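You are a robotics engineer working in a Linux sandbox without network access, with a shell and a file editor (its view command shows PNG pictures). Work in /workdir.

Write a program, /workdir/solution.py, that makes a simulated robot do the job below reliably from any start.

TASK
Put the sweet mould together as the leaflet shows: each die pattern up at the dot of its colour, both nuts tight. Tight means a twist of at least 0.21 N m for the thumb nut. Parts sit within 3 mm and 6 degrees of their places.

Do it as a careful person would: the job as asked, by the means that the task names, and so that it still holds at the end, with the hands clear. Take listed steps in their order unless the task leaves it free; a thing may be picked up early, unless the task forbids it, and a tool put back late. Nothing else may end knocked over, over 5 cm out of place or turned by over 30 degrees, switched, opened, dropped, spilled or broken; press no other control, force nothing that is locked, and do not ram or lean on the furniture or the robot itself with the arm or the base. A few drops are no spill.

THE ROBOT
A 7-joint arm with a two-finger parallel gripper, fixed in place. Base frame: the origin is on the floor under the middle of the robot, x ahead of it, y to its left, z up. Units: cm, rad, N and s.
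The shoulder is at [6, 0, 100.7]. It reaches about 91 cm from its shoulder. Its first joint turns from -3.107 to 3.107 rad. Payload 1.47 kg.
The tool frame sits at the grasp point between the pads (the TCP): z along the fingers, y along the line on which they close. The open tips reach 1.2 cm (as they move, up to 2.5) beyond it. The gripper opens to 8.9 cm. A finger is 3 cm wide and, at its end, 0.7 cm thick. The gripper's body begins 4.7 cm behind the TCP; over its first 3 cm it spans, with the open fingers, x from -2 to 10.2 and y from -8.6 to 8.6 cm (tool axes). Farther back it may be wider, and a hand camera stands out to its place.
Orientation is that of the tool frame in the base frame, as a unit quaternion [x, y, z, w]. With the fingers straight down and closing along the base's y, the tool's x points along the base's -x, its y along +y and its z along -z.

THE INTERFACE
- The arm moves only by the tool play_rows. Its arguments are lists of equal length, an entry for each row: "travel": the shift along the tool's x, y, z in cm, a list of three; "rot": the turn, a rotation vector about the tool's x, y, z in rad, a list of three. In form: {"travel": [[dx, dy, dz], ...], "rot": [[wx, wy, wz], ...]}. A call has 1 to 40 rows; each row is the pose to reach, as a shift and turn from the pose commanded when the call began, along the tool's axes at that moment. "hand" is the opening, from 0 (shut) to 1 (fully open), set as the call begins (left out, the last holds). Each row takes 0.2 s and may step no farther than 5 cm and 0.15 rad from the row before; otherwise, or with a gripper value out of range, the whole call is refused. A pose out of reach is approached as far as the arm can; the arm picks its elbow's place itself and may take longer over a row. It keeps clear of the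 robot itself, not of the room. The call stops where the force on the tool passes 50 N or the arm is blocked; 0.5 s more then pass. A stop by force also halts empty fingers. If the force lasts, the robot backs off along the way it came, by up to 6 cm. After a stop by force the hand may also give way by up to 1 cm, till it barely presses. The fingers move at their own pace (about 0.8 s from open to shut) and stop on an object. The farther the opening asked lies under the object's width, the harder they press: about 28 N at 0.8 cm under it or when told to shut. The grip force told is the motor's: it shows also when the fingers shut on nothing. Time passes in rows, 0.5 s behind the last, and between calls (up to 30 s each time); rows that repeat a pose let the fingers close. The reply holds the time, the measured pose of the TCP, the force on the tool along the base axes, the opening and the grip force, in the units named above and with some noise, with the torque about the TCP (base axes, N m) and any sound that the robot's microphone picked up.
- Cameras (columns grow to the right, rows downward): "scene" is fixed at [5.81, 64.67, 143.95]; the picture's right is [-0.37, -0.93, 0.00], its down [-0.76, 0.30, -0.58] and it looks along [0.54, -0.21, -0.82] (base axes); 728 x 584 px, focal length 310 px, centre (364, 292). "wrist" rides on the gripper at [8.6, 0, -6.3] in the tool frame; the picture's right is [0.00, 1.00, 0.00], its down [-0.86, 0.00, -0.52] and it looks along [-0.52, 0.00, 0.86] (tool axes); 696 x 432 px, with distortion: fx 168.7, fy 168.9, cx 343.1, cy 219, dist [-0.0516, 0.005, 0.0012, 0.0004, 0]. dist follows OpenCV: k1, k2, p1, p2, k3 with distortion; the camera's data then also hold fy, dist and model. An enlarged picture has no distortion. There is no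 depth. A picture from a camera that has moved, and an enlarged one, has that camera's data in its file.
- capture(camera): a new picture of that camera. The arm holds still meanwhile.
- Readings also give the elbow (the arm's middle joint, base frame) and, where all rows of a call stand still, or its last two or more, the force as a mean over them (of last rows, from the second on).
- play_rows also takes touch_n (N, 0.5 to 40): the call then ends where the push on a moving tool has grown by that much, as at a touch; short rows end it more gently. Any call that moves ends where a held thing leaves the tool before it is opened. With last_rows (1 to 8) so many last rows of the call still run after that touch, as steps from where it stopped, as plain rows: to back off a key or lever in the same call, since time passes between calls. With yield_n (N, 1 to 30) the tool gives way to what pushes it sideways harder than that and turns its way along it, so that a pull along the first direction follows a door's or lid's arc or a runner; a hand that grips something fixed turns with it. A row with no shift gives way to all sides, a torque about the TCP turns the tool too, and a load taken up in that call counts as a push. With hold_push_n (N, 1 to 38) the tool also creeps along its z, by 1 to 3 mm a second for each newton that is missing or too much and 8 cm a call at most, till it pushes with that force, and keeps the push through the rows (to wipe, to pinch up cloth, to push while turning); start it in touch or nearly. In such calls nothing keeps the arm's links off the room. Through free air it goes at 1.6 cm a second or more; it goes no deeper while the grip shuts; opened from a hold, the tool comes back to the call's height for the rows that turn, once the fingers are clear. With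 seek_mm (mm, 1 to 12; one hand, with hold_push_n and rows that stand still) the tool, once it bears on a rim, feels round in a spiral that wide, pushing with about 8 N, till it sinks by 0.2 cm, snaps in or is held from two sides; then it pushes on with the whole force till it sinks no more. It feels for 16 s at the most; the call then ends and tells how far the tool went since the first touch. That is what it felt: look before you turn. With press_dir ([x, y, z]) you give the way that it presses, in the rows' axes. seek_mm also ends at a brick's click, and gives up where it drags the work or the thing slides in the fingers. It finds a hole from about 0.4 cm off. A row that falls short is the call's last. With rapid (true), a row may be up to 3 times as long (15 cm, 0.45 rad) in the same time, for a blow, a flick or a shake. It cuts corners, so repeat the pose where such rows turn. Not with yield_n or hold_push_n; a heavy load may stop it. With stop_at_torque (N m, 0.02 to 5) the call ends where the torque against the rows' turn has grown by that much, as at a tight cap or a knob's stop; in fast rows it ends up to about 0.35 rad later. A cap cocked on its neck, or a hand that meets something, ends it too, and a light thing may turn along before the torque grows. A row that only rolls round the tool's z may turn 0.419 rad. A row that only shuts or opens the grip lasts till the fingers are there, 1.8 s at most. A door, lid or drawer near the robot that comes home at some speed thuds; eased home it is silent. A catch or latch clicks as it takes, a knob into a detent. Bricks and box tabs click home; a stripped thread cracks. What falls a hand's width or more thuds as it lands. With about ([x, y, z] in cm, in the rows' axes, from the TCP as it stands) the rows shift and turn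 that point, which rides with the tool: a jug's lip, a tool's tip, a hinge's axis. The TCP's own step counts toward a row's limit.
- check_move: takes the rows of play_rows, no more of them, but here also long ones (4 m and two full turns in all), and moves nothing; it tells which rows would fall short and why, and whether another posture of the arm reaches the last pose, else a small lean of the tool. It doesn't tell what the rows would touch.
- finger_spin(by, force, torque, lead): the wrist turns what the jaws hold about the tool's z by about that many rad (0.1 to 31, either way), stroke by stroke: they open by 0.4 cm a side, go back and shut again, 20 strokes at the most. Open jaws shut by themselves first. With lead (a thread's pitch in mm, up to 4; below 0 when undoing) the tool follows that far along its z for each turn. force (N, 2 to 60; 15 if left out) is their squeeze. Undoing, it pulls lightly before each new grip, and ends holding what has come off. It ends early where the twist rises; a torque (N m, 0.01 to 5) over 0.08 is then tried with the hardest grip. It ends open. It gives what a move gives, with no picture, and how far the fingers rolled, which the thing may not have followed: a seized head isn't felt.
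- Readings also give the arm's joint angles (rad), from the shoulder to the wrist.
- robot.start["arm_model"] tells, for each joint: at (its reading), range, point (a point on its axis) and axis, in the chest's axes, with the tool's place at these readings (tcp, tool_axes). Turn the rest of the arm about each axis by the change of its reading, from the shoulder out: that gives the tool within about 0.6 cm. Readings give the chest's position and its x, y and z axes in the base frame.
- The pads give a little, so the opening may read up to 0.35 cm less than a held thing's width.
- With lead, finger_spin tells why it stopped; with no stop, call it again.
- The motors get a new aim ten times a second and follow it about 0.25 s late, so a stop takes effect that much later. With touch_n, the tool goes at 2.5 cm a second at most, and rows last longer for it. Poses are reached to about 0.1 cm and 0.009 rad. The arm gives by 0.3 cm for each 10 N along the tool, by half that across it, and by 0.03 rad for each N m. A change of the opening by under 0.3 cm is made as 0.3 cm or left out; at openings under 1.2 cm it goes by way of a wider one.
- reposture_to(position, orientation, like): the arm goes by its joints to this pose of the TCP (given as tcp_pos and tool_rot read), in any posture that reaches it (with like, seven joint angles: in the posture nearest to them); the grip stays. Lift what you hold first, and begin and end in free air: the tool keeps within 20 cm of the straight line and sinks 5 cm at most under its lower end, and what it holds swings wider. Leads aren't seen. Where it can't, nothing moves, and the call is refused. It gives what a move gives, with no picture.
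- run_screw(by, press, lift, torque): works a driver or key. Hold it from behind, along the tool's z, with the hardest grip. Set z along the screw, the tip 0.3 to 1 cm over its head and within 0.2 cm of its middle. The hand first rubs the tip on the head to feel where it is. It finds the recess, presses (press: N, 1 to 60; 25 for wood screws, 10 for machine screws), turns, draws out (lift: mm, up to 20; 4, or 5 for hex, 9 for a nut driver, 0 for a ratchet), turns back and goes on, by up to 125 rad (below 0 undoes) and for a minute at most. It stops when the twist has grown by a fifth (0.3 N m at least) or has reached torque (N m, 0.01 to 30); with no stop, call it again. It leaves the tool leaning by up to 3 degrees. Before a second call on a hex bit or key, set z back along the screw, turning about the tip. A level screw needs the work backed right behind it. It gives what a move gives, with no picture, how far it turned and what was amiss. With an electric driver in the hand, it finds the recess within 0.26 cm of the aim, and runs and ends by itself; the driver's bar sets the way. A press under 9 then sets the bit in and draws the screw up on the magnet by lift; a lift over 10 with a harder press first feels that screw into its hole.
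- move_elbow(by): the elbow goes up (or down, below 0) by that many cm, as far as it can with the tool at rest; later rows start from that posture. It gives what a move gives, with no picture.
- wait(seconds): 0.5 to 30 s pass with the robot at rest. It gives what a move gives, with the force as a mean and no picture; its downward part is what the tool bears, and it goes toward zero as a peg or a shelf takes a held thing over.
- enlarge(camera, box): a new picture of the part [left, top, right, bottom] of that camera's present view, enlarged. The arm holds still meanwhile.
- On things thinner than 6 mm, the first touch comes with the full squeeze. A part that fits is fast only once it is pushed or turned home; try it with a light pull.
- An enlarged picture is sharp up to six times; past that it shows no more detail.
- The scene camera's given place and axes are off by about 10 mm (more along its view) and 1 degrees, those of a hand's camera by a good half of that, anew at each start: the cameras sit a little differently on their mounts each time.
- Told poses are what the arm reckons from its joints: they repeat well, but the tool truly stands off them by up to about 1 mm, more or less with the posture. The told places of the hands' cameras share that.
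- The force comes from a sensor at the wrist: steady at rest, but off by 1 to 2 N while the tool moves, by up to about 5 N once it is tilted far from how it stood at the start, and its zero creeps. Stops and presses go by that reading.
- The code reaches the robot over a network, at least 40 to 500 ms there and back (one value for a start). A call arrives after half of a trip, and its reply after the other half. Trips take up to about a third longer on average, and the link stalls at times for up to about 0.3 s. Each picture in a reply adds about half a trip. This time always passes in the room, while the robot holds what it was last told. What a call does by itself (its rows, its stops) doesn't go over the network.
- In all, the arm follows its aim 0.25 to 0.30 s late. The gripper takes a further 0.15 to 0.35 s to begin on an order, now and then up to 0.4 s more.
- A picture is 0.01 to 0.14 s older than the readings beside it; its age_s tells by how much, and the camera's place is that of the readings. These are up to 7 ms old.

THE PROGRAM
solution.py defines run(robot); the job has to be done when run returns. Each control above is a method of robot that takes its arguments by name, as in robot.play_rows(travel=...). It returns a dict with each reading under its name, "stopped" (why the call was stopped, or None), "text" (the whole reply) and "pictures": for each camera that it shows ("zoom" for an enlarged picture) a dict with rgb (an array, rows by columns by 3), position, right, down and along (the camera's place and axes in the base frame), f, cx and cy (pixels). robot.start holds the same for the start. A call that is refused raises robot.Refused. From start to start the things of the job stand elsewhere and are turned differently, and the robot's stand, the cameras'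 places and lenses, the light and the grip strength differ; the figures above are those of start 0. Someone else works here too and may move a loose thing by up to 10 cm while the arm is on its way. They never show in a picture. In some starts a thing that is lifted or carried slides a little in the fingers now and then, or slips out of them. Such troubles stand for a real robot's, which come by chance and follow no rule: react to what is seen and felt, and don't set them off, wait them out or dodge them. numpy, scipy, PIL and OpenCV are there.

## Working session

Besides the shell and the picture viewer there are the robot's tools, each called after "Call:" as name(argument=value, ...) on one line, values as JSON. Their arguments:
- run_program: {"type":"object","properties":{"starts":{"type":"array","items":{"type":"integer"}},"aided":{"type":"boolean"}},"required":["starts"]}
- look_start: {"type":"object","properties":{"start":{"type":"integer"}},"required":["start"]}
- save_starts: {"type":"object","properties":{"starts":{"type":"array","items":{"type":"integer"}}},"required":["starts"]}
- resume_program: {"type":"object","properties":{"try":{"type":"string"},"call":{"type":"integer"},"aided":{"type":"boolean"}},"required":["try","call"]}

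Start 0 reads:
t: 0.0
tcp_pos: [39.75, 11.22, 108.34]
tool_rot: [0.0, 1.0, 0.0, 0.0]
ft_force: [0.0, 0.0, 0.0]
wrist_torque: [0.0, 0.0, 0.0]
width: 8.88
finger_force: 0.0
joint angles: [1.464, -0.689, -0.791, 2.082, -0.469, 1.585, -2.347]
elbow: [8.0, -16.1, 125.61]
chest position: [-0.0, -0.0, 100.69]
chest axes: [[1.0, 0.0, 0.0], [0.0, 1.0, 0.0], [0.0, 0.0, 1.0]]
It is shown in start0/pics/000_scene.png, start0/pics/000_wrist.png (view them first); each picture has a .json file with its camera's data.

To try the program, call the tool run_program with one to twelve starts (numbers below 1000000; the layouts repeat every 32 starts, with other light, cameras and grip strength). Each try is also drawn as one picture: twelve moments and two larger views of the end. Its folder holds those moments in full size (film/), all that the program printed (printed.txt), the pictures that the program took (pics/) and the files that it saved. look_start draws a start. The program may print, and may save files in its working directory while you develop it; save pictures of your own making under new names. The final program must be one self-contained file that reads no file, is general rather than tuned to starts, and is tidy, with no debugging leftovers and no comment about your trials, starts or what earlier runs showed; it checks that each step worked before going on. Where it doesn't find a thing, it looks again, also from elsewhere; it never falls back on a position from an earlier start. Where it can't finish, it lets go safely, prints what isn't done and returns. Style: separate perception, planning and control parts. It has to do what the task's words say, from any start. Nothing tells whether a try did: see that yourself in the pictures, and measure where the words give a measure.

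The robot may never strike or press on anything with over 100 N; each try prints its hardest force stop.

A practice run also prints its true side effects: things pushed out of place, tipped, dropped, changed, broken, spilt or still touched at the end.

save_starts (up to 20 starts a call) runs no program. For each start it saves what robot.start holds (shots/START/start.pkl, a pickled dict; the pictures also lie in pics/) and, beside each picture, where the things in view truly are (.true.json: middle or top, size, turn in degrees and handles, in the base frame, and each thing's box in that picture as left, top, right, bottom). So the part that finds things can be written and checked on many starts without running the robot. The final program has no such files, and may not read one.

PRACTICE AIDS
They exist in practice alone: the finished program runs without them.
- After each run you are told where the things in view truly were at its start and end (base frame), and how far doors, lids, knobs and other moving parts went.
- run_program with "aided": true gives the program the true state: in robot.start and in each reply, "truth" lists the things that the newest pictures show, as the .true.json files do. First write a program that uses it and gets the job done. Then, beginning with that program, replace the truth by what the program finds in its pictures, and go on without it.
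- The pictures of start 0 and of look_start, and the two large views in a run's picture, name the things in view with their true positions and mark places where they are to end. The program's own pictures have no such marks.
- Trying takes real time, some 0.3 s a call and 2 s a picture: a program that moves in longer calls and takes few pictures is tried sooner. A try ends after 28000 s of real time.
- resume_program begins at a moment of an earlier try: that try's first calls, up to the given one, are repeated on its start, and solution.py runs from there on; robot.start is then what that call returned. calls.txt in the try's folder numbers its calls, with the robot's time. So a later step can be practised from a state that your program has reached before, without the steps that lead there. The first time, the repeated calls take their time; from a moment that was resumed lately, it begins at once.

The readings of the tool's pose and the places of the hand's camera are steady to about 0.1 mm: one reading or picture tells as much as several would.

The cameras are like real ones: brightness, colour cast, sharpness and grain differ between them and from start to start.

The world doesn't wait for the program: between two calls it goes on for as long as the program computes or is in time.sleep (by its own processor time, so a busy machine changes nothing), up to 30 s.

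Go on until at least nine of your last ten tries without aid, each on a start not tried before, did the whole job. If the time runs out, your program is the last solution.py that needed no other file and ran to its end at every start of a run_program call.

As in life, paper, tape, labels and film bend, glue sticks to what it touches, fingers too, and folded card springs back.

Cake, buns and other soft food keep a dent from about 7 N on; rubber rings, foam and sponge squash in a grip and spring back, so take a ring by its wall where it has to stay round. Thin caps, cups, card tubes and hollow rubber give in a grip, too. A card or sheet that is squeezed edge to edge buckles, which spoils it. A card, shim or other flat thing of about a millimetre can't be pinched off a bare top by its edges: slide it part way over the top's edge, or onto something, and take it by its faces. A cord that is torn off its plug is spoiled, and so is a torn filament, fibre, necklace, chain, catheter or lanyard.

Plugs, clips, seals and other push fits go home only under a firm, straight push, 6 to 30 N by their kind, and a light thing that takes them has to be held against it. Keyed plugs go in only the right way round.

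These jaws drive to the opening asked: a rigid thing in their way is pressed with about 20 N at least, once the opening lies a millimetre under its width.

```bash
cd /workdir; ls -laR . | head -50; cat start0/pics/*.json; nproc; free -g; python3 -c "import cv2, scipy, numpy, PIL; print(cv2.__version__, scipy.__version__, numpy.__version__, PIL.__version__)"; pip list 2>/dev/null
```

```text
.:
total 16
drwxr-xr-x  4 agent agent 4096 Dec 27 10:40 .
drwxr-xr-x 22 root  root  4096 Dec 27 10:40 ..
drwxr-xr-x  2 agent agent 4096 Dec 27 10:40 pics
drwxr-xr-x  3 agent agent 4096 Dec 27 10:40 start0

./pics:
total 8
drwxr-xr-x 2 agent agent 4096 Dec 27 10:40 .
drwxr-xr-x 4 agent agent 4096 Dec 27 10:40 ..

./start0:
total 12
drwxr-xr-x 3 agent agent 4096 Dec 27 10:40 .
drwxr-xr-x 4 agent agent 4096 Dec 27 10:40 ..
drwxr-xr-x 2 agent agent 4096 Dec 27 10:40 pics

./start0/pics:
total 972
drwxr-xr-x 2 agent agent   4096 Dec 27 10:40 .
drwxr-xr-x 3 agent agent   4096 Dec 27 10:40 ..
-rw-r--r-- 1 agent agent    195 Jan  1  1970 000_scene.json
-rw-r--r-- 1 agent agent 559339 Jan  1  1970 000_scene.png
-rw-r--r-- 1 agent agent    268 Jan  1  1970 000_wrist.json
-rw-r--r-- 1 agent agent 416908 Jan  1  1970 000_wrist.png
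{"position": [5.81, 64.67, 143.95], "right": [-0.3703, -0.9289, 0.0], "down": [-0.7575, 0.302, -0.5788], "along": [0.5376, -0.2143, -0.8155], "f": 310.5, "cx": 364.0, "cy": 292.0, "age_s": 0.094}{"position": [31.25, 11.16, 114.67], "right": [-0.0012, 1.0, 0.0008], "down": [0.857, 0.0005, 0.5153], "along": [0.5153, 0.0013, -0.857], "f": 168.7, "cx": 343.1, "cy": 219.0, "fy": 168.9, "dist": [-0.0516, 0.005, 0.0012, 0.0004, 0], "model": "radial", "age_s": 0.027}2
               total        used        free      shared  buff/cache   available
Mem:               3           0           3           0           0           3
Swap:              0           0           0
4.12.0 1.16.1 2.3.5 12.3.0
```

View /workdir/start0/pics/000_scene.png

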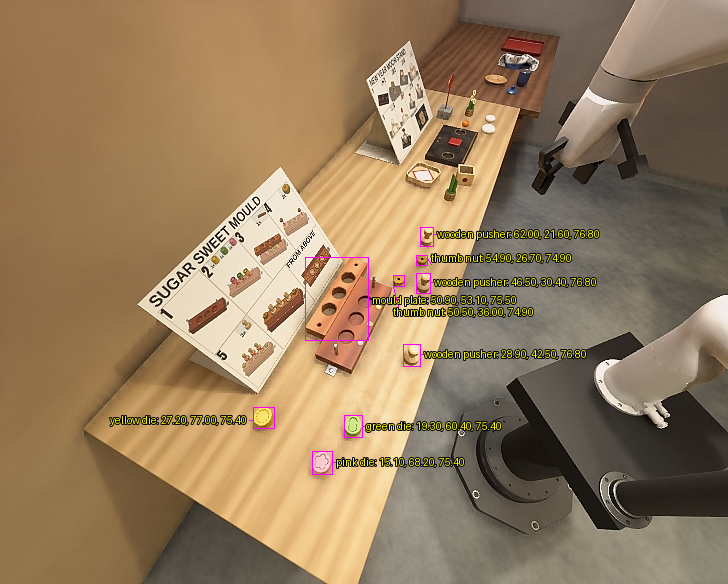

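View /workdir/start0/pics/000_wrist.png

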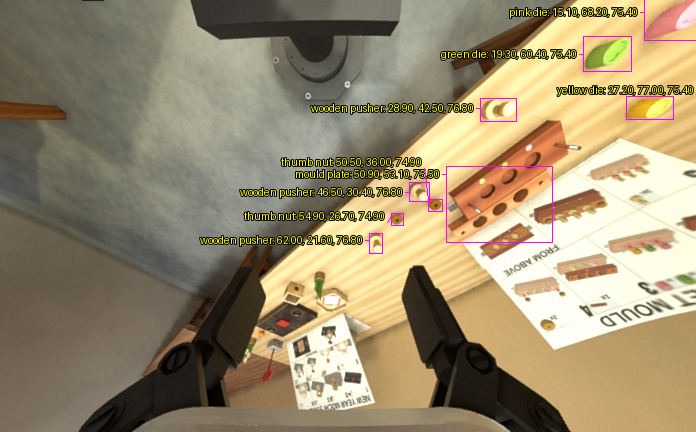

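Call:
save_starts(starts=[0,1,2,3,4,5,6,7,8,9,10,11,12,13,14,15])

```text
shots/0: start.pkl, pics/000_scene.true.json, pics/000_wrist.true.json
shots/1: start.pkl, pics/000_scene.true.json, pics/000_wrist.true.json
shots/2: start.pkl, pics/000_scene.true.json, pics/000_wrist.true.json
shots/3: start.pkl, pics/000_scene.true.json, pics/000_wrist.true.json
shots/4: start.pkl, pics/000_scene.true.json, pics/000_wrist.true.json
shots/5: start.pkl, pics/000_scene.true.json, pics/000_wrist.true.json
shots/6: start.pkl, pics/000_scene.true.json, pics/000_wrist.true.json
shots/7: start.pkl, pics/000_scene.true.json, pics/000_wrist.true.json
shots/8: start.pkl, pics/000_scene.true.json, pics/000_wrist.true.json
shots/9: start.pkl, pics/000_scene.true.json, pics/000_wrist.true.json
shots/10: start.pkl, pics/000_scene.true.json, pics/000_wrist.true.json
shots/11: start.pkl, pics/000_scene.true.json, pics/000_wrist.true.json
shots/12: start.pkl, pics/000_scene.true.json, pics/000_wrist.true.json
shots/13: start.pkl, pics/000_scene.true.json, pics/000_wrist.true.json
shots/14: start.pkl, pics/000_scene.true.json, pics/000_wrist.true.json
shots/15: start.pkl, pics/000_scene.true.json, pics/000_wrist.true.json
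```

```bash
cd /workdir; cat > solution.py <<'E'
import numpy as np
def run(robot):
    s=robot.start
    for k,v in s.items():
        if k!='pictures': print(k,':',v)
    print(dir(robot))
    r=robot.enlarge(camera='scene',box=[130,160,350,400])
    print(r['text'])
    print({k:v for k,v in r['pictures']['zoom'].items() if k!='rgb'})
    r=robot.enlarge(camera='scene',box=[290,245,410,385])
    r=robot.enlarge(camera='scene',box=[240,390,380,490])
    r=robot.enlarge(camera='scene',box=[370,215,460,305])
E
```

```text
(no output)
```

Call:
run_program(starts=[0], aided=true)

```text
start 0: the program ran to its end; ended at 1 s after 4 calls; force stops 0; side effects: none; picture: runs/002_start0/film.png
truly, at the start (base frame, cm): pink die middle [15.1, 68.2, 75.4], turned 107.0 degrees; green die middle [19.3, 60.4, 75.4], turned 157.0 degrees; yellow die middle [27.2, 77.0, 75.4], turned 145.0 degrees; mould plate middle [50.9, 53.1, 75.5], turned -45.0 degrees; wooden pusher middle [28.9, 42.5, 76.8], turned 39.0 degrees; wooden pusher middle [46.5, 30.4, 76.8], turned 79.0 degrees; wooden pusher middle [62.0, 21.6, 76.8], turned 124.0 degrees; thumb nut middle [50.5, 36.0, 74.9], turned -123.0 degrees; thumb nut middle [54.9, 26.7, 74.9], turned 144.0 degrees
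truly, at the end (base frame, cm): pink die middle [15.1, 68.2, 75.4], turned 107.0 degrees; green die middle [19.3, 60.4, 75.4], turned 157.0 degrees; yellow die middle [27.2, 77.0, 75.4], turned 145.0 degrees; mould plate middle [50.9, 53.1, 75.5], turned -45.0 degrees; wooden pusher middle [28.9, 42.5, 76.8], turned 39.0 degrees; wooden pusher middle [46.5, 30.4, 76.8], turned 79.0 degrees; wooden pusher middle [62.0, 21.6, 76.8], turned 124.0 degrees; thumb nut middle [50.5, 36.0, 74.9], turned -123.0 degrees; thumb nut middle [54.9, 26.7, 74.9], turned 144.0 degrees
6, 3.6, 2.8], 'yaw': 157.0, 'tilt': 0, 'foot_top_z': [74.0, 76.8]}, {'name': 'yellow die', 'centre': [27.2, 77.0, 75.4], 'size': [3.6, 3.6, 2.8], 'yaw': 145.0, 'tilt': 0, 'foot_top_z': [74.0, 76.8]}, {'name': 'mould plate', 'centre': [50.9, 53.1, 75.5], 'size': [25.0, 5.4, 3.0], 'yaw': -45.0, 'tilt': 0, 'foot_top_z': [74.0, 77.0]}, {'name': 'wooden pusher', 'centre': [28.9, 42.5, 76.8], 'size': [3.6, 3.6, 5.5], 'yaw': 39.0, 'tilt': 0, 'foot_top_z': [74.0, 79.5]}, {'name': 'wooden pusher', 'centre': [46.5, 30.4, 76.8], 'size': [3.6, 3.6, 5.5], 'yaw': 79.0, 'tilt': 0, 'foot_top_z': [74.0, 79.5]}, {'name': 'wooden pusher', 'centre': [62.0, 21.6, 76.8], 'size': [3.6, 3.6, 5.5], 'yaw': 124.0, 'tilt': 0, 'foot_top_z': [74.0, 79.5]}, {'name': 'thumb nut', 'centre': [50.5, 36.0, 74.9], 'size': [3.0, 3.0, 1.8], 'yaw': -123.0, 'tilt': 0, 'foot_top_z': [74.0, 75.8]}, {'name': 'thumb nut', 'centre': [54.9, 26.7, 74.9], 'size': [3.0, 3.0, 1.8], 'yaw': 144.0, 'tilt': 0, 'foot_top_z': [74.0, 75.8]}]
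arm_model : {'at': [1.46346, -0.6901, -0.79081, 2.08148, -0.46897, 1.58458, -2.34747], 'range': [[-3.05433, 3.05433], [-2.02458, 2.05949], [-3.05433, 3.05433], [-0.05236, 3.15905], [-3.05433, 3.05433], [-1.65806, 3.10669], [-3.05433, 3.05433]], 'point': [[6.0, 0.0, 0.0], [6.0, 0.0, 0.0], [4.0, -18.54, 22.6], [8.02, -16.11, 24.95], [34.45, 5.79, 32.33], [34.45, 5.79, 32.33], [39.77, 11.22, 22.62]], 'axis': [[0.0, 0.0, 1.0], [-0.9943, 0.1071, 0.0], [-0.0682, -0.6329, 0.7712], [-0.6405, 0.6204, 0.4526], [0.7006, 0.7134, 0.0137], [-0.7135, 0.7007, 0.0007], [-0.0006, 0.0004, -1.0]], 'slides': [False, False, False, False, False, False, False], 'tcp': [39.76, 11.23, 7.64], 'tool_axes': [[-1.0, -0.0003, 0.0006], [-0.0003, 1.0, 0.0004], [-0.0006, 0.0004, -1.0]]}
['Refused', '__class__', '__delattr__', '__dict__', '__dir__', '__doc__', '__eq__', '__firstlineno__', '__format__', '__ge__', '__getattr__', '__getattribute__', '__getstate__', '__gt__', '__hash__', '__init__', '__init_subclass__', '__le__', '__lt__', '__module__', '__ne__', '__new__', '__reduce__', '__reduce_ex__', '__repr__', '__setattr__', '__sizeof__', '__static_attributes__', '__str__', '__subclasshook__', '__weakref__', '_answer', '_n', 'start']
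2.43 times; it has an f, cx and cy of its own
{'position': array([  5.81,  64.67, 143.95]), 'right': array([-0.3703, -0.9289,  0.    ]), 'down': array([-0.7575,  0.302 , -0.5788]), 'along': array([ 0.5376, -0.2143, -0.8155]), 'f': 755.5, 'cx': 665.7, 'cy': 321.2, 'age_s': 0.09}
```

```bash
cd /workdir; ls -R runs/002_start0; cat runs/002_start0/printed.txt | cut -c1-1500; cat runs/002_start0/calls.txt; cat shots/0/pics/000_scene.true.json
```

```text
runs/002_start0:
calls.txt
film
film.png
pics
printed.txt
solution.py

runs/002_start0/film:
00_0s.png
01_0s.png
02_0s.png
03_0s.png
04_0s.png
05_0s.png
06_1s.png
07_1s.png
08_1s.png
09_1s.png
10_1s.png
11_1s.png

runs/002_start0/pics:
000_scene.json
000_scene.png
000_wrist.json
000_wrist.png
001_zoom.json
001_zoom.png
002_zoom.json
002_zoom.png
003_zoom.json
003_zoom.png
004_zoom.json
004_zoom.png
stopped : None
text : t: 0.0
tcp_pos: [39.75, 11.22, 108.34]
tool_rot: [0.0, 1.0, 0.0, 0.0]
ft_force: [0.0, 0.0, 0.0]
wrist_torque: [0.0, 0.0, 0.0]
width: 8.88
finger_force: 0.0
joint angles: [1.464, -0.689, -0.791, 2.082, -0.469, 1.585, -2.347]
elbow: [8.0, -16.1, 125.61]
chest position: [-0.0, -0.0, 100.69]
chest axes: [[1.0, 0.0, 0.0], [0.0, 1.0, 0.0], [0.0, 0.0, 1.0]]
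t : 0.0
tcp_pos : [39.75, 11.22, 108.34]
tool_rot : [0.0, 1.0, 0.0, 0.0]
ft_force : [0.0, 0.0, 0.0]
wrist_torque : [0.0, 0.0, 0.0]
width : 8.88
finger_force : 0.0
joint angles : [1.464, -0.689, -0.791, 2.082, -0.469, 1.585, -2.347]
elbow : [8.0, -16.1, 125.61]
chest position : [-0.0, -0.0, 100.69]
chest axes : [[1.0, 0.0, 0.0], [0.0, 1.0, 0.0], [0.0, 0.0, 1.0]]
truth : [{'name': 'pink die', 'centre': [15.1, 68.2, 75.4], 'size': [3.6, 3.6, 2.8], 'yaw': 107.0, 'tilt': 0, 'foot_top_z': [74.0, 76.8]}, {'name': 'green die', 'centre': [19.3, 60.4, 75.4], 'size': [3.6, 3.6, 2.8], 'yaw': 157.0, 'tilt': 0, 'foot_top_z': [74.0, 76.8]}, {'name': 'yellow die', 'centre': [27.2, 77.0, 75.4], 'size': [3.6, 3.6, 2.8], 'yaw': 145.0, 'tilt': 0, 'foot_top_z': [74.0, 76.8]}, {'name': 'mould plate', 'centre': [50.9, 53.1, 75.5], 'size': [25.0, 5.4, 3.0], 'yaw': -45.0, 'tilt': 0, 'foot_top_z': [74.0, 77.0]}, {'name': 'wooden pusher', 'centre': [28.9, 42.5, 76.8], 'size': [3.6, 3.6, 5.5], 'yaw': 39.0, 'tilt': 0, 'foot_top_z': [74.0, 79.5]}, {'name': 'wooden pusher', 'centre': [46.5, 30.4, 76.8], 'size': [3.6, 3.6, 5.5], 'yaw': 79.0, 'tilt': 0, 'foot_top_z': [74.0, 79.5]}, {'name': 'wooden pusher', 'centre': [62.0, 21.6, 76.8], 'size': [3.6, 3.6, 5.5], 'yaw': 124.0, 'tilt': 0, 'foot_top_z': [74.0, 79.5]}, {'name': 'thumb nut', 'centre': [50.5, 36.0, 74.9], 'size': [3.0, 3.0, 1.8], 'yaw': -123.0, 'tilt': 0, 'foot_top_z': [74.0, 75.8]}, {'name': 'thumb nut', 'centre': [54.9, 26.7, 74.9], 'size': [3.0, 3.0, 1.8], 'yaw': 144.0, 'tilt': 0, 'foot_top_z': [74.0, 75.8]}]
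arm_model : {'at': [1.46346, -0.6901, -0.79081, 2.08148, -0.46897, 1.58458, -2.34747], 'range': [[-3.05433, 3.05433], [-2.02458, 2.05949], [-3.05433, 3.05433], [-0.05236, 3.15905], [-3.05433, 3.05433], [-1.65806, 3.10669], [-3.05433, 3.05433]], 'point': [[6.0, 0.0, 0.0], [6.0, 0.0, 0.0], [4.0, -18.54, 22.6], [8.02, -16.11, 24.95], [34.45, 5.79, 32.33], [34.45, 5.79, 32.33], [39.77, 11.22, 22.62]], 'axis': [[0.0, 0.0, 1.0], [-0.9943, 0.1071, 0.0], [-0.0682, -0.6329, 0.7712], [-0.6405, 0.6204, 0.4526], [0.7006, 0.7134, 0.0137], [-0.7135, 0.7007, 0.0007], [-0.0006, 0.0004, -1.0]], 'slides': [False, False, False, False, False, False, False], 'tcp': [39.76, 11.23, 7.64], 'tool_axes': [[-1.0, -0.0003, 0.0006], [-0.0003, 1.0, 0.0004], [-0.0006, 0.0004, -1.0]]}
['Refused', '__class__', '__delattr__', '__dict__', '__dir__', '__doc__', '__eq__', '__firstlineno__', '__format__', '__ge__', '__getattr__', '__getattribute__', '__getstate__', '__gt__', '__hash__', '__init__', '__init_subclass__', '__le__', '__lt__', '__module__', '__ne__', '__new__', '__reduce__', '__reduce_ex__', '__repr__', '__setattr__', '__sizeof__', '__static_attributes__', '__str__', '__subclasshook__', '__weakref__', '_answer', '_n', 'start']
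2.43 times; it has an f, cx and cy of its own
{'position': array([  5.81,  64.67, 143.95]), 'right': array([-0.3703, -0.9289,  0.    ]), 'down': array([-0.7575,  0.302 , -0.5788]), 'along': array([ 0.5376, -0.2143, -0.8155]), 'f': 755.5, 'cx': 665.7, 'cy': 321.2, 'age_s': 0.09}
1 0.1 s enlarge
2 0.4 s enlarge
3 0.7 s enlarge
4 0.9 s enlarge
{"time_s": 0.0, "things": [{"name": "pink die", "centre": [15.1, 68.2, 75.4], "size": [3.6, 3.6, 2.8], "yaw": 107.0, "tilt": 0, "foot_top_z": [74.0, 76.8], "box": [312, 451, 332, 474]}, {"name": "green die", "centre": [19.3, 60.4, 75.4], "size": [3.6, 3.6, 2.8], "yaw": 157.0, "tilt": 0, "foot_top_z": [74.0, 76.8], "box": [344, 415, 362, 437]}, {"name": "yellow die", "centre": [27.2, 77.0, 75.4], "size": [3.6, 3.6, 2.8], "yaw": 145.0, "tilt": 0, "foot_top_z": [74.0, 76.8], "box": [253, 407, 274, 428]}, {"name": "mould plate", "centre": [50.9, 53.1, 75.5], "size": [25.0, 5.4, 3.0], "yaw": -45.0, "tilt": 0, "foot_top_z": [74.0, 77.0], "box": [305, 257, 368, 340]}, {"name": "wooden pusher", "centre": [28.9, 42.5, 76.8], "size": [3.6, 3.6, 5.5], "yaw": 39.0, "tilt": 0, "foot_top_z": [74.0, 79.5], "box": [403, 344, 420, 366]}, {"name": "wooden pusher", "centre": [46.5, 30.4, 76.8], "size": [3.6, 3.6, 5.5], "yaw": 79.0, "tilt": 0, "foot_top_z": [74.0, 79.5], "box": [416, 273, 430, 293]}, {"name": "wooden pusher", "centre": [62.0, 21.6, 76.8], "size": [3.6, 3.6, 5.5], "yaw": 124.0, "tilt": 0, "foot_top_z": [74.0, 79.5], "box": [420, 227, 433, 246]}, {"name": "thumb nut", "centre": [50.5, 36.0, 74.9], "size": [3.0, 3.0, 1.8], "yaw": -123.0, "tilt": 0, "foot_top_z": [74.0, 75.8], "box": [393, 275, 404, 286]}, {"name": "thumb nut", "centre": [54.9, 26.7, 74.9], "size": [3.0, 3.0, 1.8], "yaw": 144.0, "tilt": 0, "foot_top_z": [74.0, 75.8], "box":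 [416, 255, 427, 265]}]}
```

View /workdir/runs/002_start0/film.png

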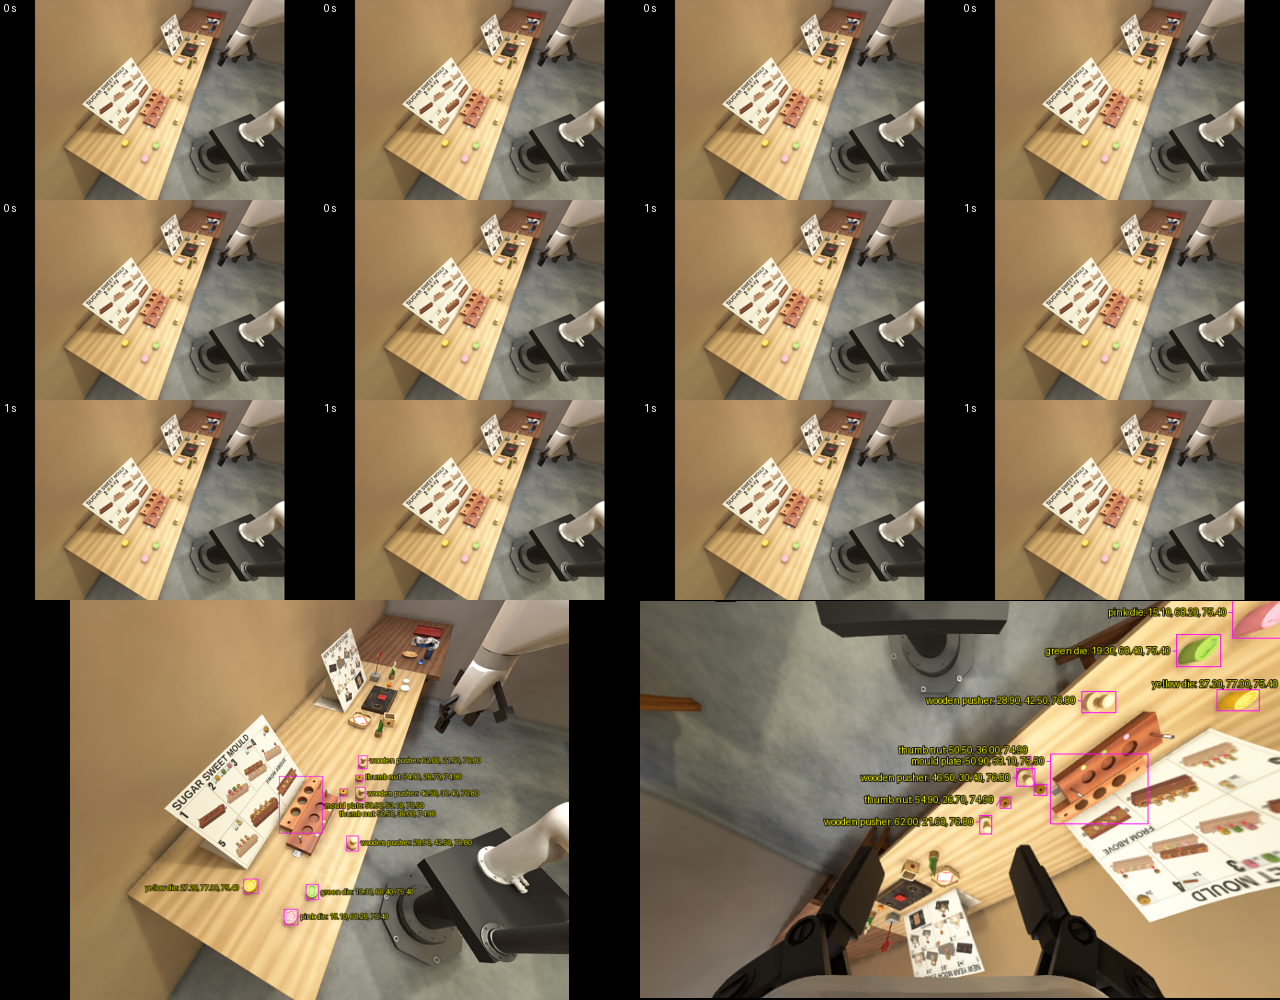

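View /workdir/runs/002_start0/pics/001_zoom.png

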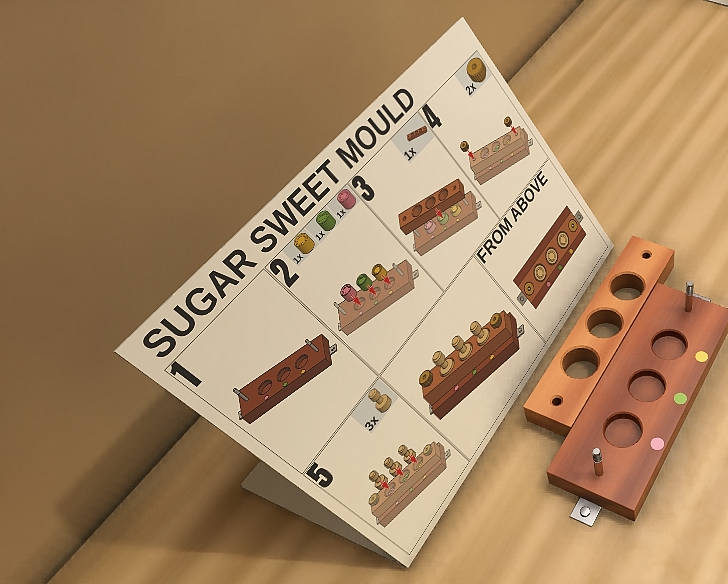

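View /workdir/runs/002_start0/pics/002_zoom.png

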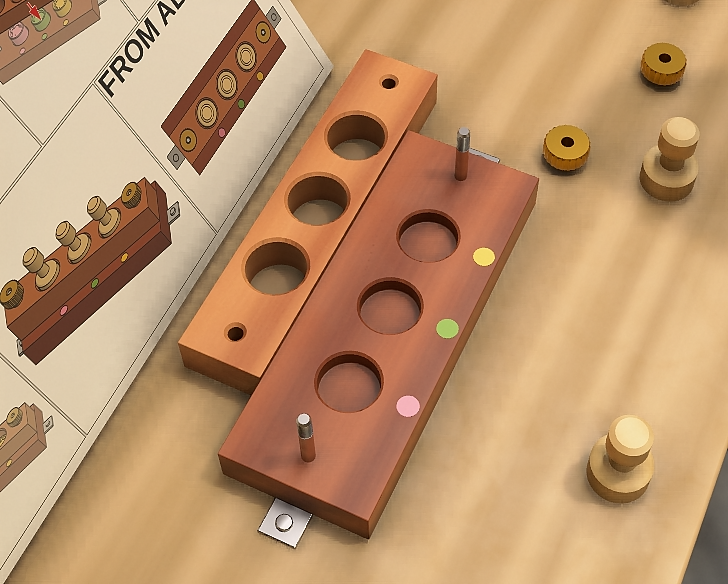

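View /workdir/runs/002_start0/pics/003_zoom.png

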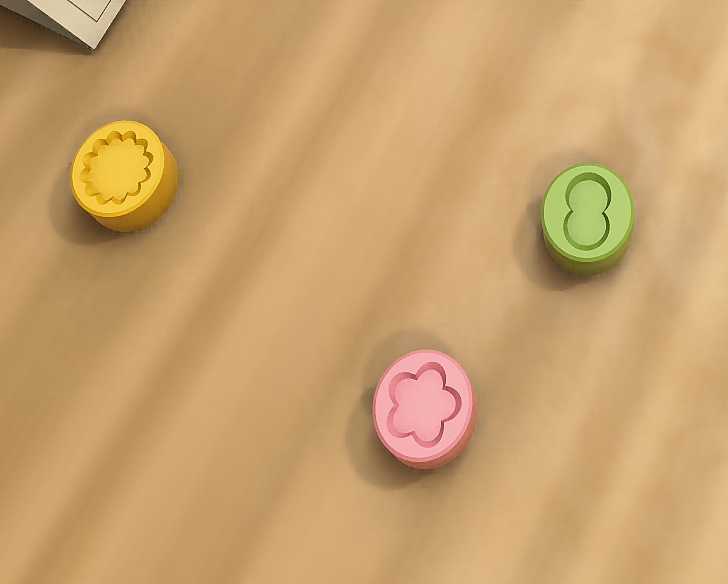

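View /workdir/runs/002_start0/pics/004_zoom.png

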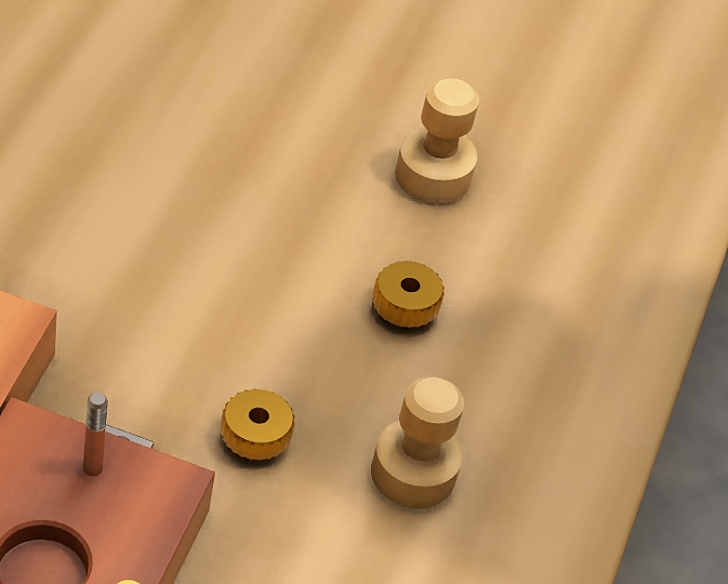

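```bash
cd /workdir; mkdir -p tmp; cat > tmp/mont.py <<'E'
import pickle, numpy as np, cv2, json
for g in range(4):
    ims=[]
    for s in range(4*g,4*g+4):
        d=pickle.load(open(f'shots/{s}/start.pkl','rb'))
        im=d['pictures']['scene']['rgb'][:,:,::-1].copy()
        cv2.putText(im,str(s),(10,30),0,1,(0,0,255),2)
        ims.append(im)
    cv2.imwrite(f'tmp/m{g}.png',np.vstack([np.hstack(ims[:2]),np.hstack(ims[2:])]))
for s in range(16):
    d=pickle.load(open(f'shots/{s}/start.pkl','rb'))
    p=d['pictures']['scene']; w=d['pictures']['wrist']
    print(s,d['tcp_pos'],d['tool_rot'],d['chest position'],d['joint angles'],'cam',p['position'],p['along'],p['f'],w['f'])
    t=json.load(open(f'shots/{s}/pics/000_scene.true.json'))['things']
    for x in t: print('    ',x['name'],x['centre'],x['size'],x['yaw'],x['tilt'],x['foot_top_z'][0])
E
python3 tmp/mont.py
```

```text
0 [39.75, 11.22, 108.34] [0.0, 1.0, 0.0, 0.0] [-0.0, -0.0, 100.69] [1.464, -0.689, -0.791, 2.082, -0.469, 1.585, -2.347] cam [  5.81  64.67 143.95] [ 0.5376 -0.2143 -0.8155] 310.5 168.7
     pink die [15.1, 68.2, 75.4] [3.6, 3.6, 2.8] 107.0 0 74.0
     green die [19.3, 60.4, 75.4] [3.6, 3.6, 2.8] 157.0 0 74.0
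     yellow die [27.2, 77.0, 75.4] [3.6, 3.6, 2.8] 145.0 0 74.0
     mould plate [50.9, 53.1, 75.5] [25.0, 5.4, 3.0] -45.0 0 74.0
     wooden pusher [28.9, 42.5, 76.8] [3.6, 3.6, 5.5] 39.0 0 74.0
     wooden pusher [46.5, 30.4, 76.8] [3.6, 3.6, 5.5] 79.0 0 74.0
     wooden pusher [62.0, 21.6, 76.8] [3.6, 3.6, 5.5] 124.0 0 74.0
     thumb nut [50.5, 36.0, 74.9] [3.0, 3.0, 1.8] -123.0 0 74.0
     thumb nut [54.9, 26.7, 74.9] [3.0, 3.0, 1.8] 144.0 0 74.0
1 [29.77, 36.54, 102.81] [0.0, 1.0, 0.0, 0.0] [-0.01, -0.0, 100.72] [0.981, -0.143, 0.014, 2.021, 0.002, 1.264, -2.149] cam [ 39.52  64.32 127.92] [-0.3204 -0.4523 -0.8323] 304.6 168.7
     pink die [3.6, 56.7, 75.4] [3.6, 3.6, 2.8] 26.0 0 74.0
     green die [17.8, 47.9, 75.4] [3.6, 3.6, 2.8] 139.0 0 74.0
     yellow die [19.1, 56.8, 75.4] [3.6, 3.6, 2.8] -150.0 0 74.0
     mould plate [29.9, 31.6, 75.5] [25.0, 5.4, 3.0] -49.0 0 74.0
     wooden pusher [43.0, 49.0, 76.8] [3.6, 3.6, 5.5] 16.0 0 74.0
     wooden pusher [60.2, 27.7, 76.8] [3.6, 3.6, 5.5] 120.0 0 74.0
     wooden pusher [49.8, 11.8, 76.8] [3.6, 3.6, 5.5] 123.0 0 74.0
     thumb nut [41.5, 19.5, 74.9] [3.0, 3.0, 1.8] -1.0 0 74.0
     thumb nut [55.0, 30.8, 74.9] [3.0, 3.0, 1.8] 52.0 0 74.0
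     mould leaflet [57.9, 59.8, 87.3] [42.0, 19.3, 26.5] -45.0 0 74.0
2 [43.64, -15.35, 108.61] [-0.001, 1.0, 0.0, 0.0] [0.0, 0.01, 100.69] [-0.738, -0.255, 0.302, 1.953, 0.075, 1.435, 2.684] cam [ 22.9   49.27 128.2 ] [ 0.5912 -0.4831 -0.6459] 332.6 168.7
     pink die [52.0, 52.0, 75.4] [3.6, 3.6, 2.8] 113.0 0 74.0
     green die [50.2, 44.6, 75.4] [3.6, 3.6, 2.8] -114.0 0 74.0
     yellow die [63.1, 40.6, 75.4] [3.6, 3.6, 2.8] -19.0 0 74.0
     mould plate [46.9, 22.9, 75.5] [25.0, 5.4, 3.0] -102.0 0 74.0
     wooden pusher [60.2, -10.2, 76.8] [3.6, 3.6, 5.5] 25.0 0 74.0
     wooden pusher [60.2, 0.5, 76.8] [3.6, 3.6, 5.5] -58.0 0 74.0
     wooden pusher [46.6, 4.8, 76.8] [3.6, 3.6, 5.5] -31.0 0 74.0
     thumb nut [51.7, -6.7, 74.9] [3.0, 3.0, 1.8] -15.0 0 74.0
     thumb nut [52.0, -11.9, 74.9] [3.0, 3.0, 1.8] 90.0 0 74.0
     bamboo posy [53.2, -37.5, 79.1] [3.6, 3.6, 10.1] -35.0 0 74.0
3 [34.57, 38.08, 103.49] [0.0, 1.0, 0.0, 0.0] [-0.01, -0.01, 100.7] [0.902, -0.01, 0.024, 1.857, 0.0, 1.295, -2.215] cam [ 40.35 -48.62 144.68] [ 0.2326  0.9153 -0.3288] 364.8 168.7
     pink die [4.3, 61.2, 75.4] [3.6, 3.6, 2.8] 90.0 0 74.0
     green die [10.2, 57.4, 75.4] [3.6, 3.6, 2.8] -159.0 0 74.0
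     yellow die [20.7, 73.9, 75.4] [3.6, 3.6, 2.8] -4.0 0 74.0
     mould plate [16.2, 41.2, 75.5] [25.0, 5.4, 3.0] -43.0 0 74.0
     wooden pusher [35.2, 58.9, 76.8] [3.6, 3.6, 5.5] 28.0 0 74.0
     wooden pusher [46.6, 45.5, 76.8] [3.6, 3.6, 5.5] 118.0 0 74.0
     wooden pusher [45.5, 28.6, 76.8] [3.6, 3.6, 5.5] -130.0 0 74.0
     thumb nut [30.8, 30.1, 74.9] [3.0, 3.0, 1.8] 42.0 0 74.0
     thumb nut [33.7, 24.4, 74.9] [3.0, 3.0, 1.8] 161.0 0 74.0
     mould leaflet [50.9, 66.1, 87.3] [42.0, 19.3, 26.5] -49.0 0 74.0
4 [44.35, 29.77, 103.76] [0.0, 1.0, 0.0, 0.0] [-0.01, -0.01, 100.71] [0.604, 0.021, 0.058, 1.815, -0.002, 1.306, -2.48] cam [ 21.83  64.38 143.81] [-0.113 -0.408 -0.906] 302.3 168.7
     pink die [-1.7, 67.1, 75.4] [3.6, 3.6, 2.8] -95.0 0 74.0
     green die [7.5, 63.7, 75.4] [3.6, 3.6, 2.8] 73.0 0 74.0
     yellow die [17.6, 78.7, 75.4] [3.6, 3.6, 2.8] -160.0 0 74.0
     mould plate [18.2, 48.9, 75.5] [25.0, 5.4, 3.0] 124.0 0 74.0
     wooden pusher [55.5, 31.1, 76.8] [3.6, 3.6, 5.5] -172.0 0 74.0
     wooden pusher [30.8, 34.0, 76.8] [3.6, 3.6, 5.5] -173.0 0 74.0
     wooden pusher [55.6, 41.8, 76.8] [3.6, 3.6, 5.5] 158.0 0 74.0
     thumb nut [41.3, 37.0, 74.9] [3.0, 3.0, 1.8] -16.0 0 74.0
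     thumb nut [47.1, 23.9, 74.9] [3.0, 3.0, 1.8] -76.0 0 74.0
     bamboo posy [67.7, 7.6, 79.1] [3.6, 3.6, 10.1] 10.0 0 74.0
5 [42.31, 21.48, 109.49] [0.0, 1.0, -0.001, 0.0] [-0.01, -0.01, 100.7] [0.902, -0.199, -0.325, 1.874, -0.065, 1.457, -2.55] cam [ 22.17  64.16 127.93] [ 0.1114 -0.5535 -0.8254] 244.0 168.7
     pink die [7.5, 64.7, 75.4] [3.6, 3.6, 2.8] -77.0 0 74.0
     green die [16.8, 51.6, 75.4] [3.6, 3.6, 2.8] 155.0 0 74.0
     yellow die [20.3, 60.1, 75.4] [3.6, 3.6, 2.8] 96.0 0 74.0
     mould plate [32.5, 35.4, 75.5] [25.0, 5.4, 3.0] -21.0 0 74.0
     wooden pusher [40.8, 20.6, 76.8] [3.6, 3.6, 5.5] 129.0 0 74.0
     wooden pusher [66.9, 27.4, 76.8] [3.6, 3.6, 5.5] -161.0 0 74.0
     wooden pusher [54.7, 40.4, 76.8] [3.6, 3.6, 5.5] 74.0 0 74.0
     thumb nut [47.8, 23.2, 74.9] [3.0, 3.0, 1.8] -138.0 0 74.0
     thumb nut [55.2, 15.4, 74.9] [3.0, 3.0, 1.8] -173.0 0 74.0
6 [37.59, 38.0, 111.25] [0.001, 1.0, 0.0, 0.001] [0.01, -0.01, 100.7] [0.864, 0.068, 0.016, 1.543, -0.003, 1.529, -2.262] cam [  5.12  63.93 144.12] [ 0.0798 -0.7093 -0.7004] 302.3 168.7
     pink die [36.6, 40.3, 75.4] [3.6, 3.6, 2.8] 139.0 0 74.0
     green die [41.9, 14.9, 75.4] [3.6, 3.6, 2.8] -99.0 0 74.0
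     yellow die [47.4, 30.7, 75.4] [3.6, 3.6, 2.8] 104.0 0 74.0
     mould plate [62.1, 14.6, 75.5] [25.0, 5.4, 3.0] 91.0 0 74.0
     wooden pusher [57.7, -19.3, 76.8] [3.6, 3.6, 5.5] 117.0 0 74.0
     wooden pusher [49.7, -8.5, 76.8] [3.6, 3.6, 5.5] 63.0 0 74.0
     wooden pusher [39.9, -15.7, 76.8] [3.6, 3.6, 5.5] -108.0 0 74.0
     thumb nut [38.3, -6.2, 74.9] [3.0, 3.0, 1.8] -111.0 0 74.0
     thumb nut [40.0, -28.9, 74.9] [3.0, 3.0, 1.8] 55.0 0 74.0
7 [37.91, 13.51, 103.8] [-0.001, 1.0, -0.001, 0.0] [0.01, -0.0, 100.69] [1.281, -0.616, -0.675, 2.253, -0.377, 1.407, -2.377] cam [ 22.35  64.12 128.  ] [ 0.2325 -0.581  -0.78  ] 271.4 168.7
     pink die [12.2, 44.9, 75.4] [3.6, 3.6, 2.8] -89.0 0 74.0
     green die [26.2, 54.3, 75.4] [3.6, 3.6, 2.8] 60.0 0 74.0
     yellow die [29.3, 62.7, 75.4] [3.6, 3.6, 2.8] -66.0 0 74.0
     mould plate [27.9, 30.5, 75.5] [25.0, 5.4, 3.0] -41.0 0 74.0
     wooden pusher [44.0, 19.6, 76.8] [3.6, 3.6, 5.5] 29.0 0 74.0
     wooden pusher [73.8, 17.8, 76.8] [3.6, 3.6, 5.5] 83.0 0 74.0
     wooden pusher [59.8, 23.1, 76.8] [3.6, 3.6, 5.5] 78.0 0 74.0
     thumb nut [48.9, 11.6, 74.9] [3.0, 3.0, 1.8] -114.0 0 74.0
     thumb nut [52.6, 19.0, 74.9] [3.0, 3.0, 1.8] 60.0 0 74.0
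8 [11.49, 40.6, 100.97] [0.001, 1.0, 0.0, -0.001] [0.02, 0.01, 100.72] [1.431, -0.225, 0.005, 2.155, 0.002, 1.211, -1.705] cam [ 39.69  49.72 143.73] [-0.2023 -0.1814 -0.9624] 346.8 168.7
     pink die [12.7, 55.5, 75.4] [3.6, 3.6, 2.8] 28.0 0 74.0
     green die [20.8, 47.4, 75.4] [3.6, 3.6, 2.8] -45.0 0 74.0
     yellow die [27.3, 67.2, 75.4] [3.6, 3.6, 2.8] 42.0 0 74.0
     mould plate [34.3, 38.2, 75.5] [25.0, 5.4, 3.0] -43.0 0 74.0
     wooden pusher [43.5, 58.1, 76.8] [3.6, 3.6, 5.5] -35.0 0 74.0
     wooden pusher [56.5, 23.1, 76.8] [3.6, 3.6, 5.5] -7.0 0 74.0
     wooden pusher [54.2, 44.6, 76.8] [3.6, 3.6, 5.5] -121.0 0 74.0
     thumb nut [36.9, 25.6, 74.9] [3.0, 3.0, 1.8] 90.0 0 74.0
     thumb nut [47.6, 27.7, 74.9] [3.0, 3.0, 1.8] 31.0 0 74.0
9 [39.44, 17.81, 111.55] [0.0, 1.0, 0.0, 0.0] [0.01, -0.01, 100.7] [1.176, -0.389, -0.536, 1.936, -0.195, 1.545, -2.461] cam [ 40.03  64.22 143.89] [ 0.0188 -0.5139 -0.8577] 272.1 168.7
     pink die [10.3, 64.1, 75.4] [3.6, 3.6, 2.8] -46.0 0 74.0
     green die [19.9, 53.8, 75.4] [3.6, 3.6, 2.8] -144.0 0 74.0
     yellow die [29.5, 70.0, 75.4] [3.6, 3.6, 2.8] -18.0 0 74.0
     mould plate [34.0, 36.6, 75.5] [25.0, 5.4, 3.0] -40.0 0 74.0
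     wooden pusher [52.8, 31.3, 76.8] [3.6, 3.6, 5.5] 20.0 0 74.0
     wooden pusher [51.9, 49.8, 76.8] [3.6, 3.6, 5.5] 165.0 0 74.0
     wooden pusher [62.9, 16.6, 76.8] [3.6, 3.6, 5.5] -9.0 0 74.0
     thumb nut [43.2, 19.4, 74.9] [3.0, 3.0, 1.8] -90.0 0 74.0
     thumb nut [52.5, 22.4, 74.9] [3.0, 3.0, 1.8] -180.0 0 74.0
10 [11.06, 43.23, 101.69] [0.0, 1.0, 0.0, 0.0] [0.0, 0.0, 100.7] [1.443, -0.141, 0.01, 2.051, 0.002, 1.232, -1.689] cam [ 40.19 -63.73 144.25] [ 0.1213  0.7994 -0.5884] 338.9 168.7
     pink die [12.0, 65.9, 75.4] [3.6, 3.6, 2.8] 109.0 0 74.0
     green die [13.4, 56.5, 75.4] [3.6, 3.6, 2.8] 158.0 0 74.0
     yellow die [24.2, 64.6, 75.4] [3.6, 3.6, 2.8] -88.0 0 74.0
     mould plate [29.2, 32.6, 75.5] [25.0, 5.4, 3.0] -47.0 0 74.0
     wooden pusher [50.6, 25.9, 76.8] [3.6, 3.6, 5.5] 177.0 0 74.0
     wooden pusher [51.9, 41.3, 76.8] [3.6, 3.6, 5.5] 92.0 0 74.0
     wooden pusher [59.4, 14.7, 76.8] [3.6, 3.6, 5.5] -42.0 0 74.0
     thumb nut [40.9, 16.0, 74.9] [3.0, 3.0, 1.8] 5.0 0 74.0
     thumb nut [57.0, 6.3, 74.9] [3.0, 3.0, 1.8] 17.0 0 74.0
11 [44.9, 11.41, 102.08] [0.0, 1.0, -0.002, 0.0] [0.01, 0.0, 100.71] [1.016, -0.312, -0.642, 2.136, -0.197, 1.265, -2.684] cam [ 22.12  64.35 143.82] [ 0.0743 -0.4329 -0.8984] 273.0 168.7
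     pink die [6.6, 72.3, 75.4] [3.6, 3.6, 2.8] -58.0 0 74.0
     green die [18.9, 65.9, 75.4] [3.6, 3.6, 2.8] 46.0 0 74.0
     yellow die [30.3, 56.7, 75.4] [3.6, 3.6, 2.8] 40.0 0 74.0
     mould plate [17.7, 38.6, 75.5] [25.0, 5.4, 3.0] -66.0 0 74.0
     wooden pusher [30.7, 23.4, 76.8] [3.6, 3.6, 5.5] 90.0 0 74.0
     wooden pusher [44.8, 12.3, 76.8] [3.6, 3.6, 5.5] 62.0 0 74.0
     wooden pusher [47.1, 35.5, 76.8] [3.6, 3.6, 5.5] -86.0 0 74.0
     thumb nut [39.6, 24.4, 74.9] [3.0, 3.0, 1.8] 131.0 0 74.0
     thumb nut [49.9, 22.4, 74.9] [3.0, 3.0, 1.8] -167.0 0 74.0
     bamboo posy [67.7, -6.6, 79.1] [3.6, 3.6, 10.1] 10.0 0 74.0
12 [38.69, -12.02, 111.5] [0.0, 1.0, 0.001, 0.002] [-0.01, 0.01, 100.69] [-1.621, -0.764, 0.791, 1.991, 0.524, 1.721, 2.236] cam [  6.09 -49.41 128.32] [ 0.7226  0.3919 -0.5694] 340.3 168.7
     pink die [47.8, 54.6, 75.4] [3.6, 3.6, 2.8] 158.0 0 74.0
     green die [60.2, 46.9, 75.4] [3.6, 3.6, 2.8] 136.0 0 74.0
     yellow die [61.9, 36.8, 75.4] [3.6, 3.6, 2.8] -32.0 0 74.0
     mould plate [48.2, 12.3, 75.5] [25.0, 5.4, 3.0] 104.0 0 74.0
     wooden pusher [65.2, -17.8, 76.8] [3.6, 3.6, 5.5] 69.0 0 74.0
     wooden pusher [49.1, -10.5, 76.8] [3.6, 3.6, 5.5] -34.0 0 74.0
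     wooden pusher [72.7, 18.3, 76.8] [3.6, 3.6, 5.5] -148.0 0 74.0
     thumb nut [59.3, -3.0, 74.9] [3.0, 3.0, 1.8] -33.0 0 74.0
     thumb nut [56.5, -15.5, 74.9] [3.0, 3.0, 1.8] 114.0 0 74.0
13 [18.59, 49.6, 102.28] [-0.001, 1.0, 0.001, 0.001] [0.0, -0.0, 100.71] [1.293, 0.112, 0.033, 1.747, -0.005, 1.281, -1.817] cam [ 40.16  64.26 143.87] [ 0.1075 -0.4907 -0.8647] 315.5 168.7
     pink die [24.6, 61.8, 75.4] [3.6, 3.6, 2.8] 152.0 0 74.0
     green die [17.6, 55.8, 75.4] [3.6, 3.6, 2.8] 146.0 0 74.0
     yellow die [34.3, 62.1, 75.4] [3.6, 3.6, 2.8] -70.0 0 74.0
     mould plate [33.8, 37.8, 75.5] [25.0, 5.4, 3.0] -47.0 0 74.0
     wooden pusher [55.0, 43.6, 76.8] [3.6, 3.6, 5.5] -34.0 0 74.0
     wooden pusher [49.6, 26.1, 76.8] [3.6, 3.6, 5.5] -27.0 0 74.0
     wooden pusher [73.8, 28.6, 76.8] [3.6, 3.6, 5.5] -132.0 0 74.0
     thumb nut [58.9, 36.1, 74.9] [3.0, 3.0, 1.8] -19.0 0 74.0
     thumb nut [54.5, 8.9, 74.9] [3.0, 3.0, 1.8] 169.0 0 74.0
14 [29.73, 41.11, 110.92] [0.0, 1.0, 0.0, 0.0] [0.01, 0.01, 100.69] [1.04, -0.002, 0.007, 1.635, 0.0, 1.51, -2.094] cam [ 39.44  64.54 143.86] [-0.3703 -0.307  -0.8767] 333.0 168.7
     pink die [2.6, 63.7, 75.4] [3.6, 3.6, 2.8] -52.0 0 74.0
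     green die [-5.7, 64.1, 75.4] [3.6, 3.6, 2.8] -124.0 0 74.0
     yellow die [4.9, 69.9, 75.4] [3.6, 3.6, 2.8] -19.0 0 74.0
     mould plate [19.5, 42.8, 75.5] [25.0, 5.4, 3.0] -37.0 0 74.0
     wooden pusher [48.1, 55.4, 76.8] [3.6, 3.6, 5.5] -132.0 0 74.0
     wooden pusher [41.0, 22.5, 76.8] [3.6, 3.6, 5.5] 108.0 0 74.0
     wooden pusher [50.1, 39.7, 76.8] [3.6, 3.6, 5.5] 63.0 0 74.0
     thumb nut [38.5, 32.6, 74.9] [3.0, 3.0, 1.8] 166.0 0 74.0
     thumb nut [46.6, 18.5, 74.9] [3.0, 3.0, 1.8] 173.0 0 74.0
     mould leaflet [29.2, 74.8, 87.3] [42.0, 19.3, 26.5] -49.0 0 74.0
15 [41.69, 33.33, 103.68] [0.0, 1.0, 0.0, 0.0] [-0.0, -0.01, 100.69] [0.73, 0.031, 0.023, 1.803, 0.0, 1.307, -2.389] cam [  5.86  64.59 128.01] [ 0.569  -0.2688 -0.7771] 295.2 168.7
     pink die [3.0, 48.5, 75.4] [3.6, 3.6, 2.8] -133.0 0 74.0
     green die [13.9, 45.2, 75.4] [3.6, 3.6, 2.8] -55.0 0 74.0
     yellow die [21.7, 53.3, 75.4] [3.6, 3.6, 2.8] 108.0 0 74.0
     mould plate [32.0, 25.4, 75.5] [25.0, 5.4, 3.0] 141.0 0 74.0
     wooden pusher [53.5, 2.5, 76.8] [3.6, 3.6, 5.5] 133.0 0 74.0
     wooden pusher [66.1, 19.0, 76.8] [3.6, 3.6, 5.5] -128.0 0 74.0
     wooden pusher [65.1, 26.3, 76.8] [3.6, 3.6, 5.5] -39.0 0 74.0
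     thumb nut [47.4, 14.4, 74.9] [3.0, 3.0, 1.8] 30.0 0 74.0
     thumb nut [57.7, 17.5, 74.9] [3.0, 3.0, 1.8] 31.0 0 74.0
     mould leaflet [48.1, 51.9, 87.3] [42.0, 19.3, 26.5] -34.0 0 74.0
```

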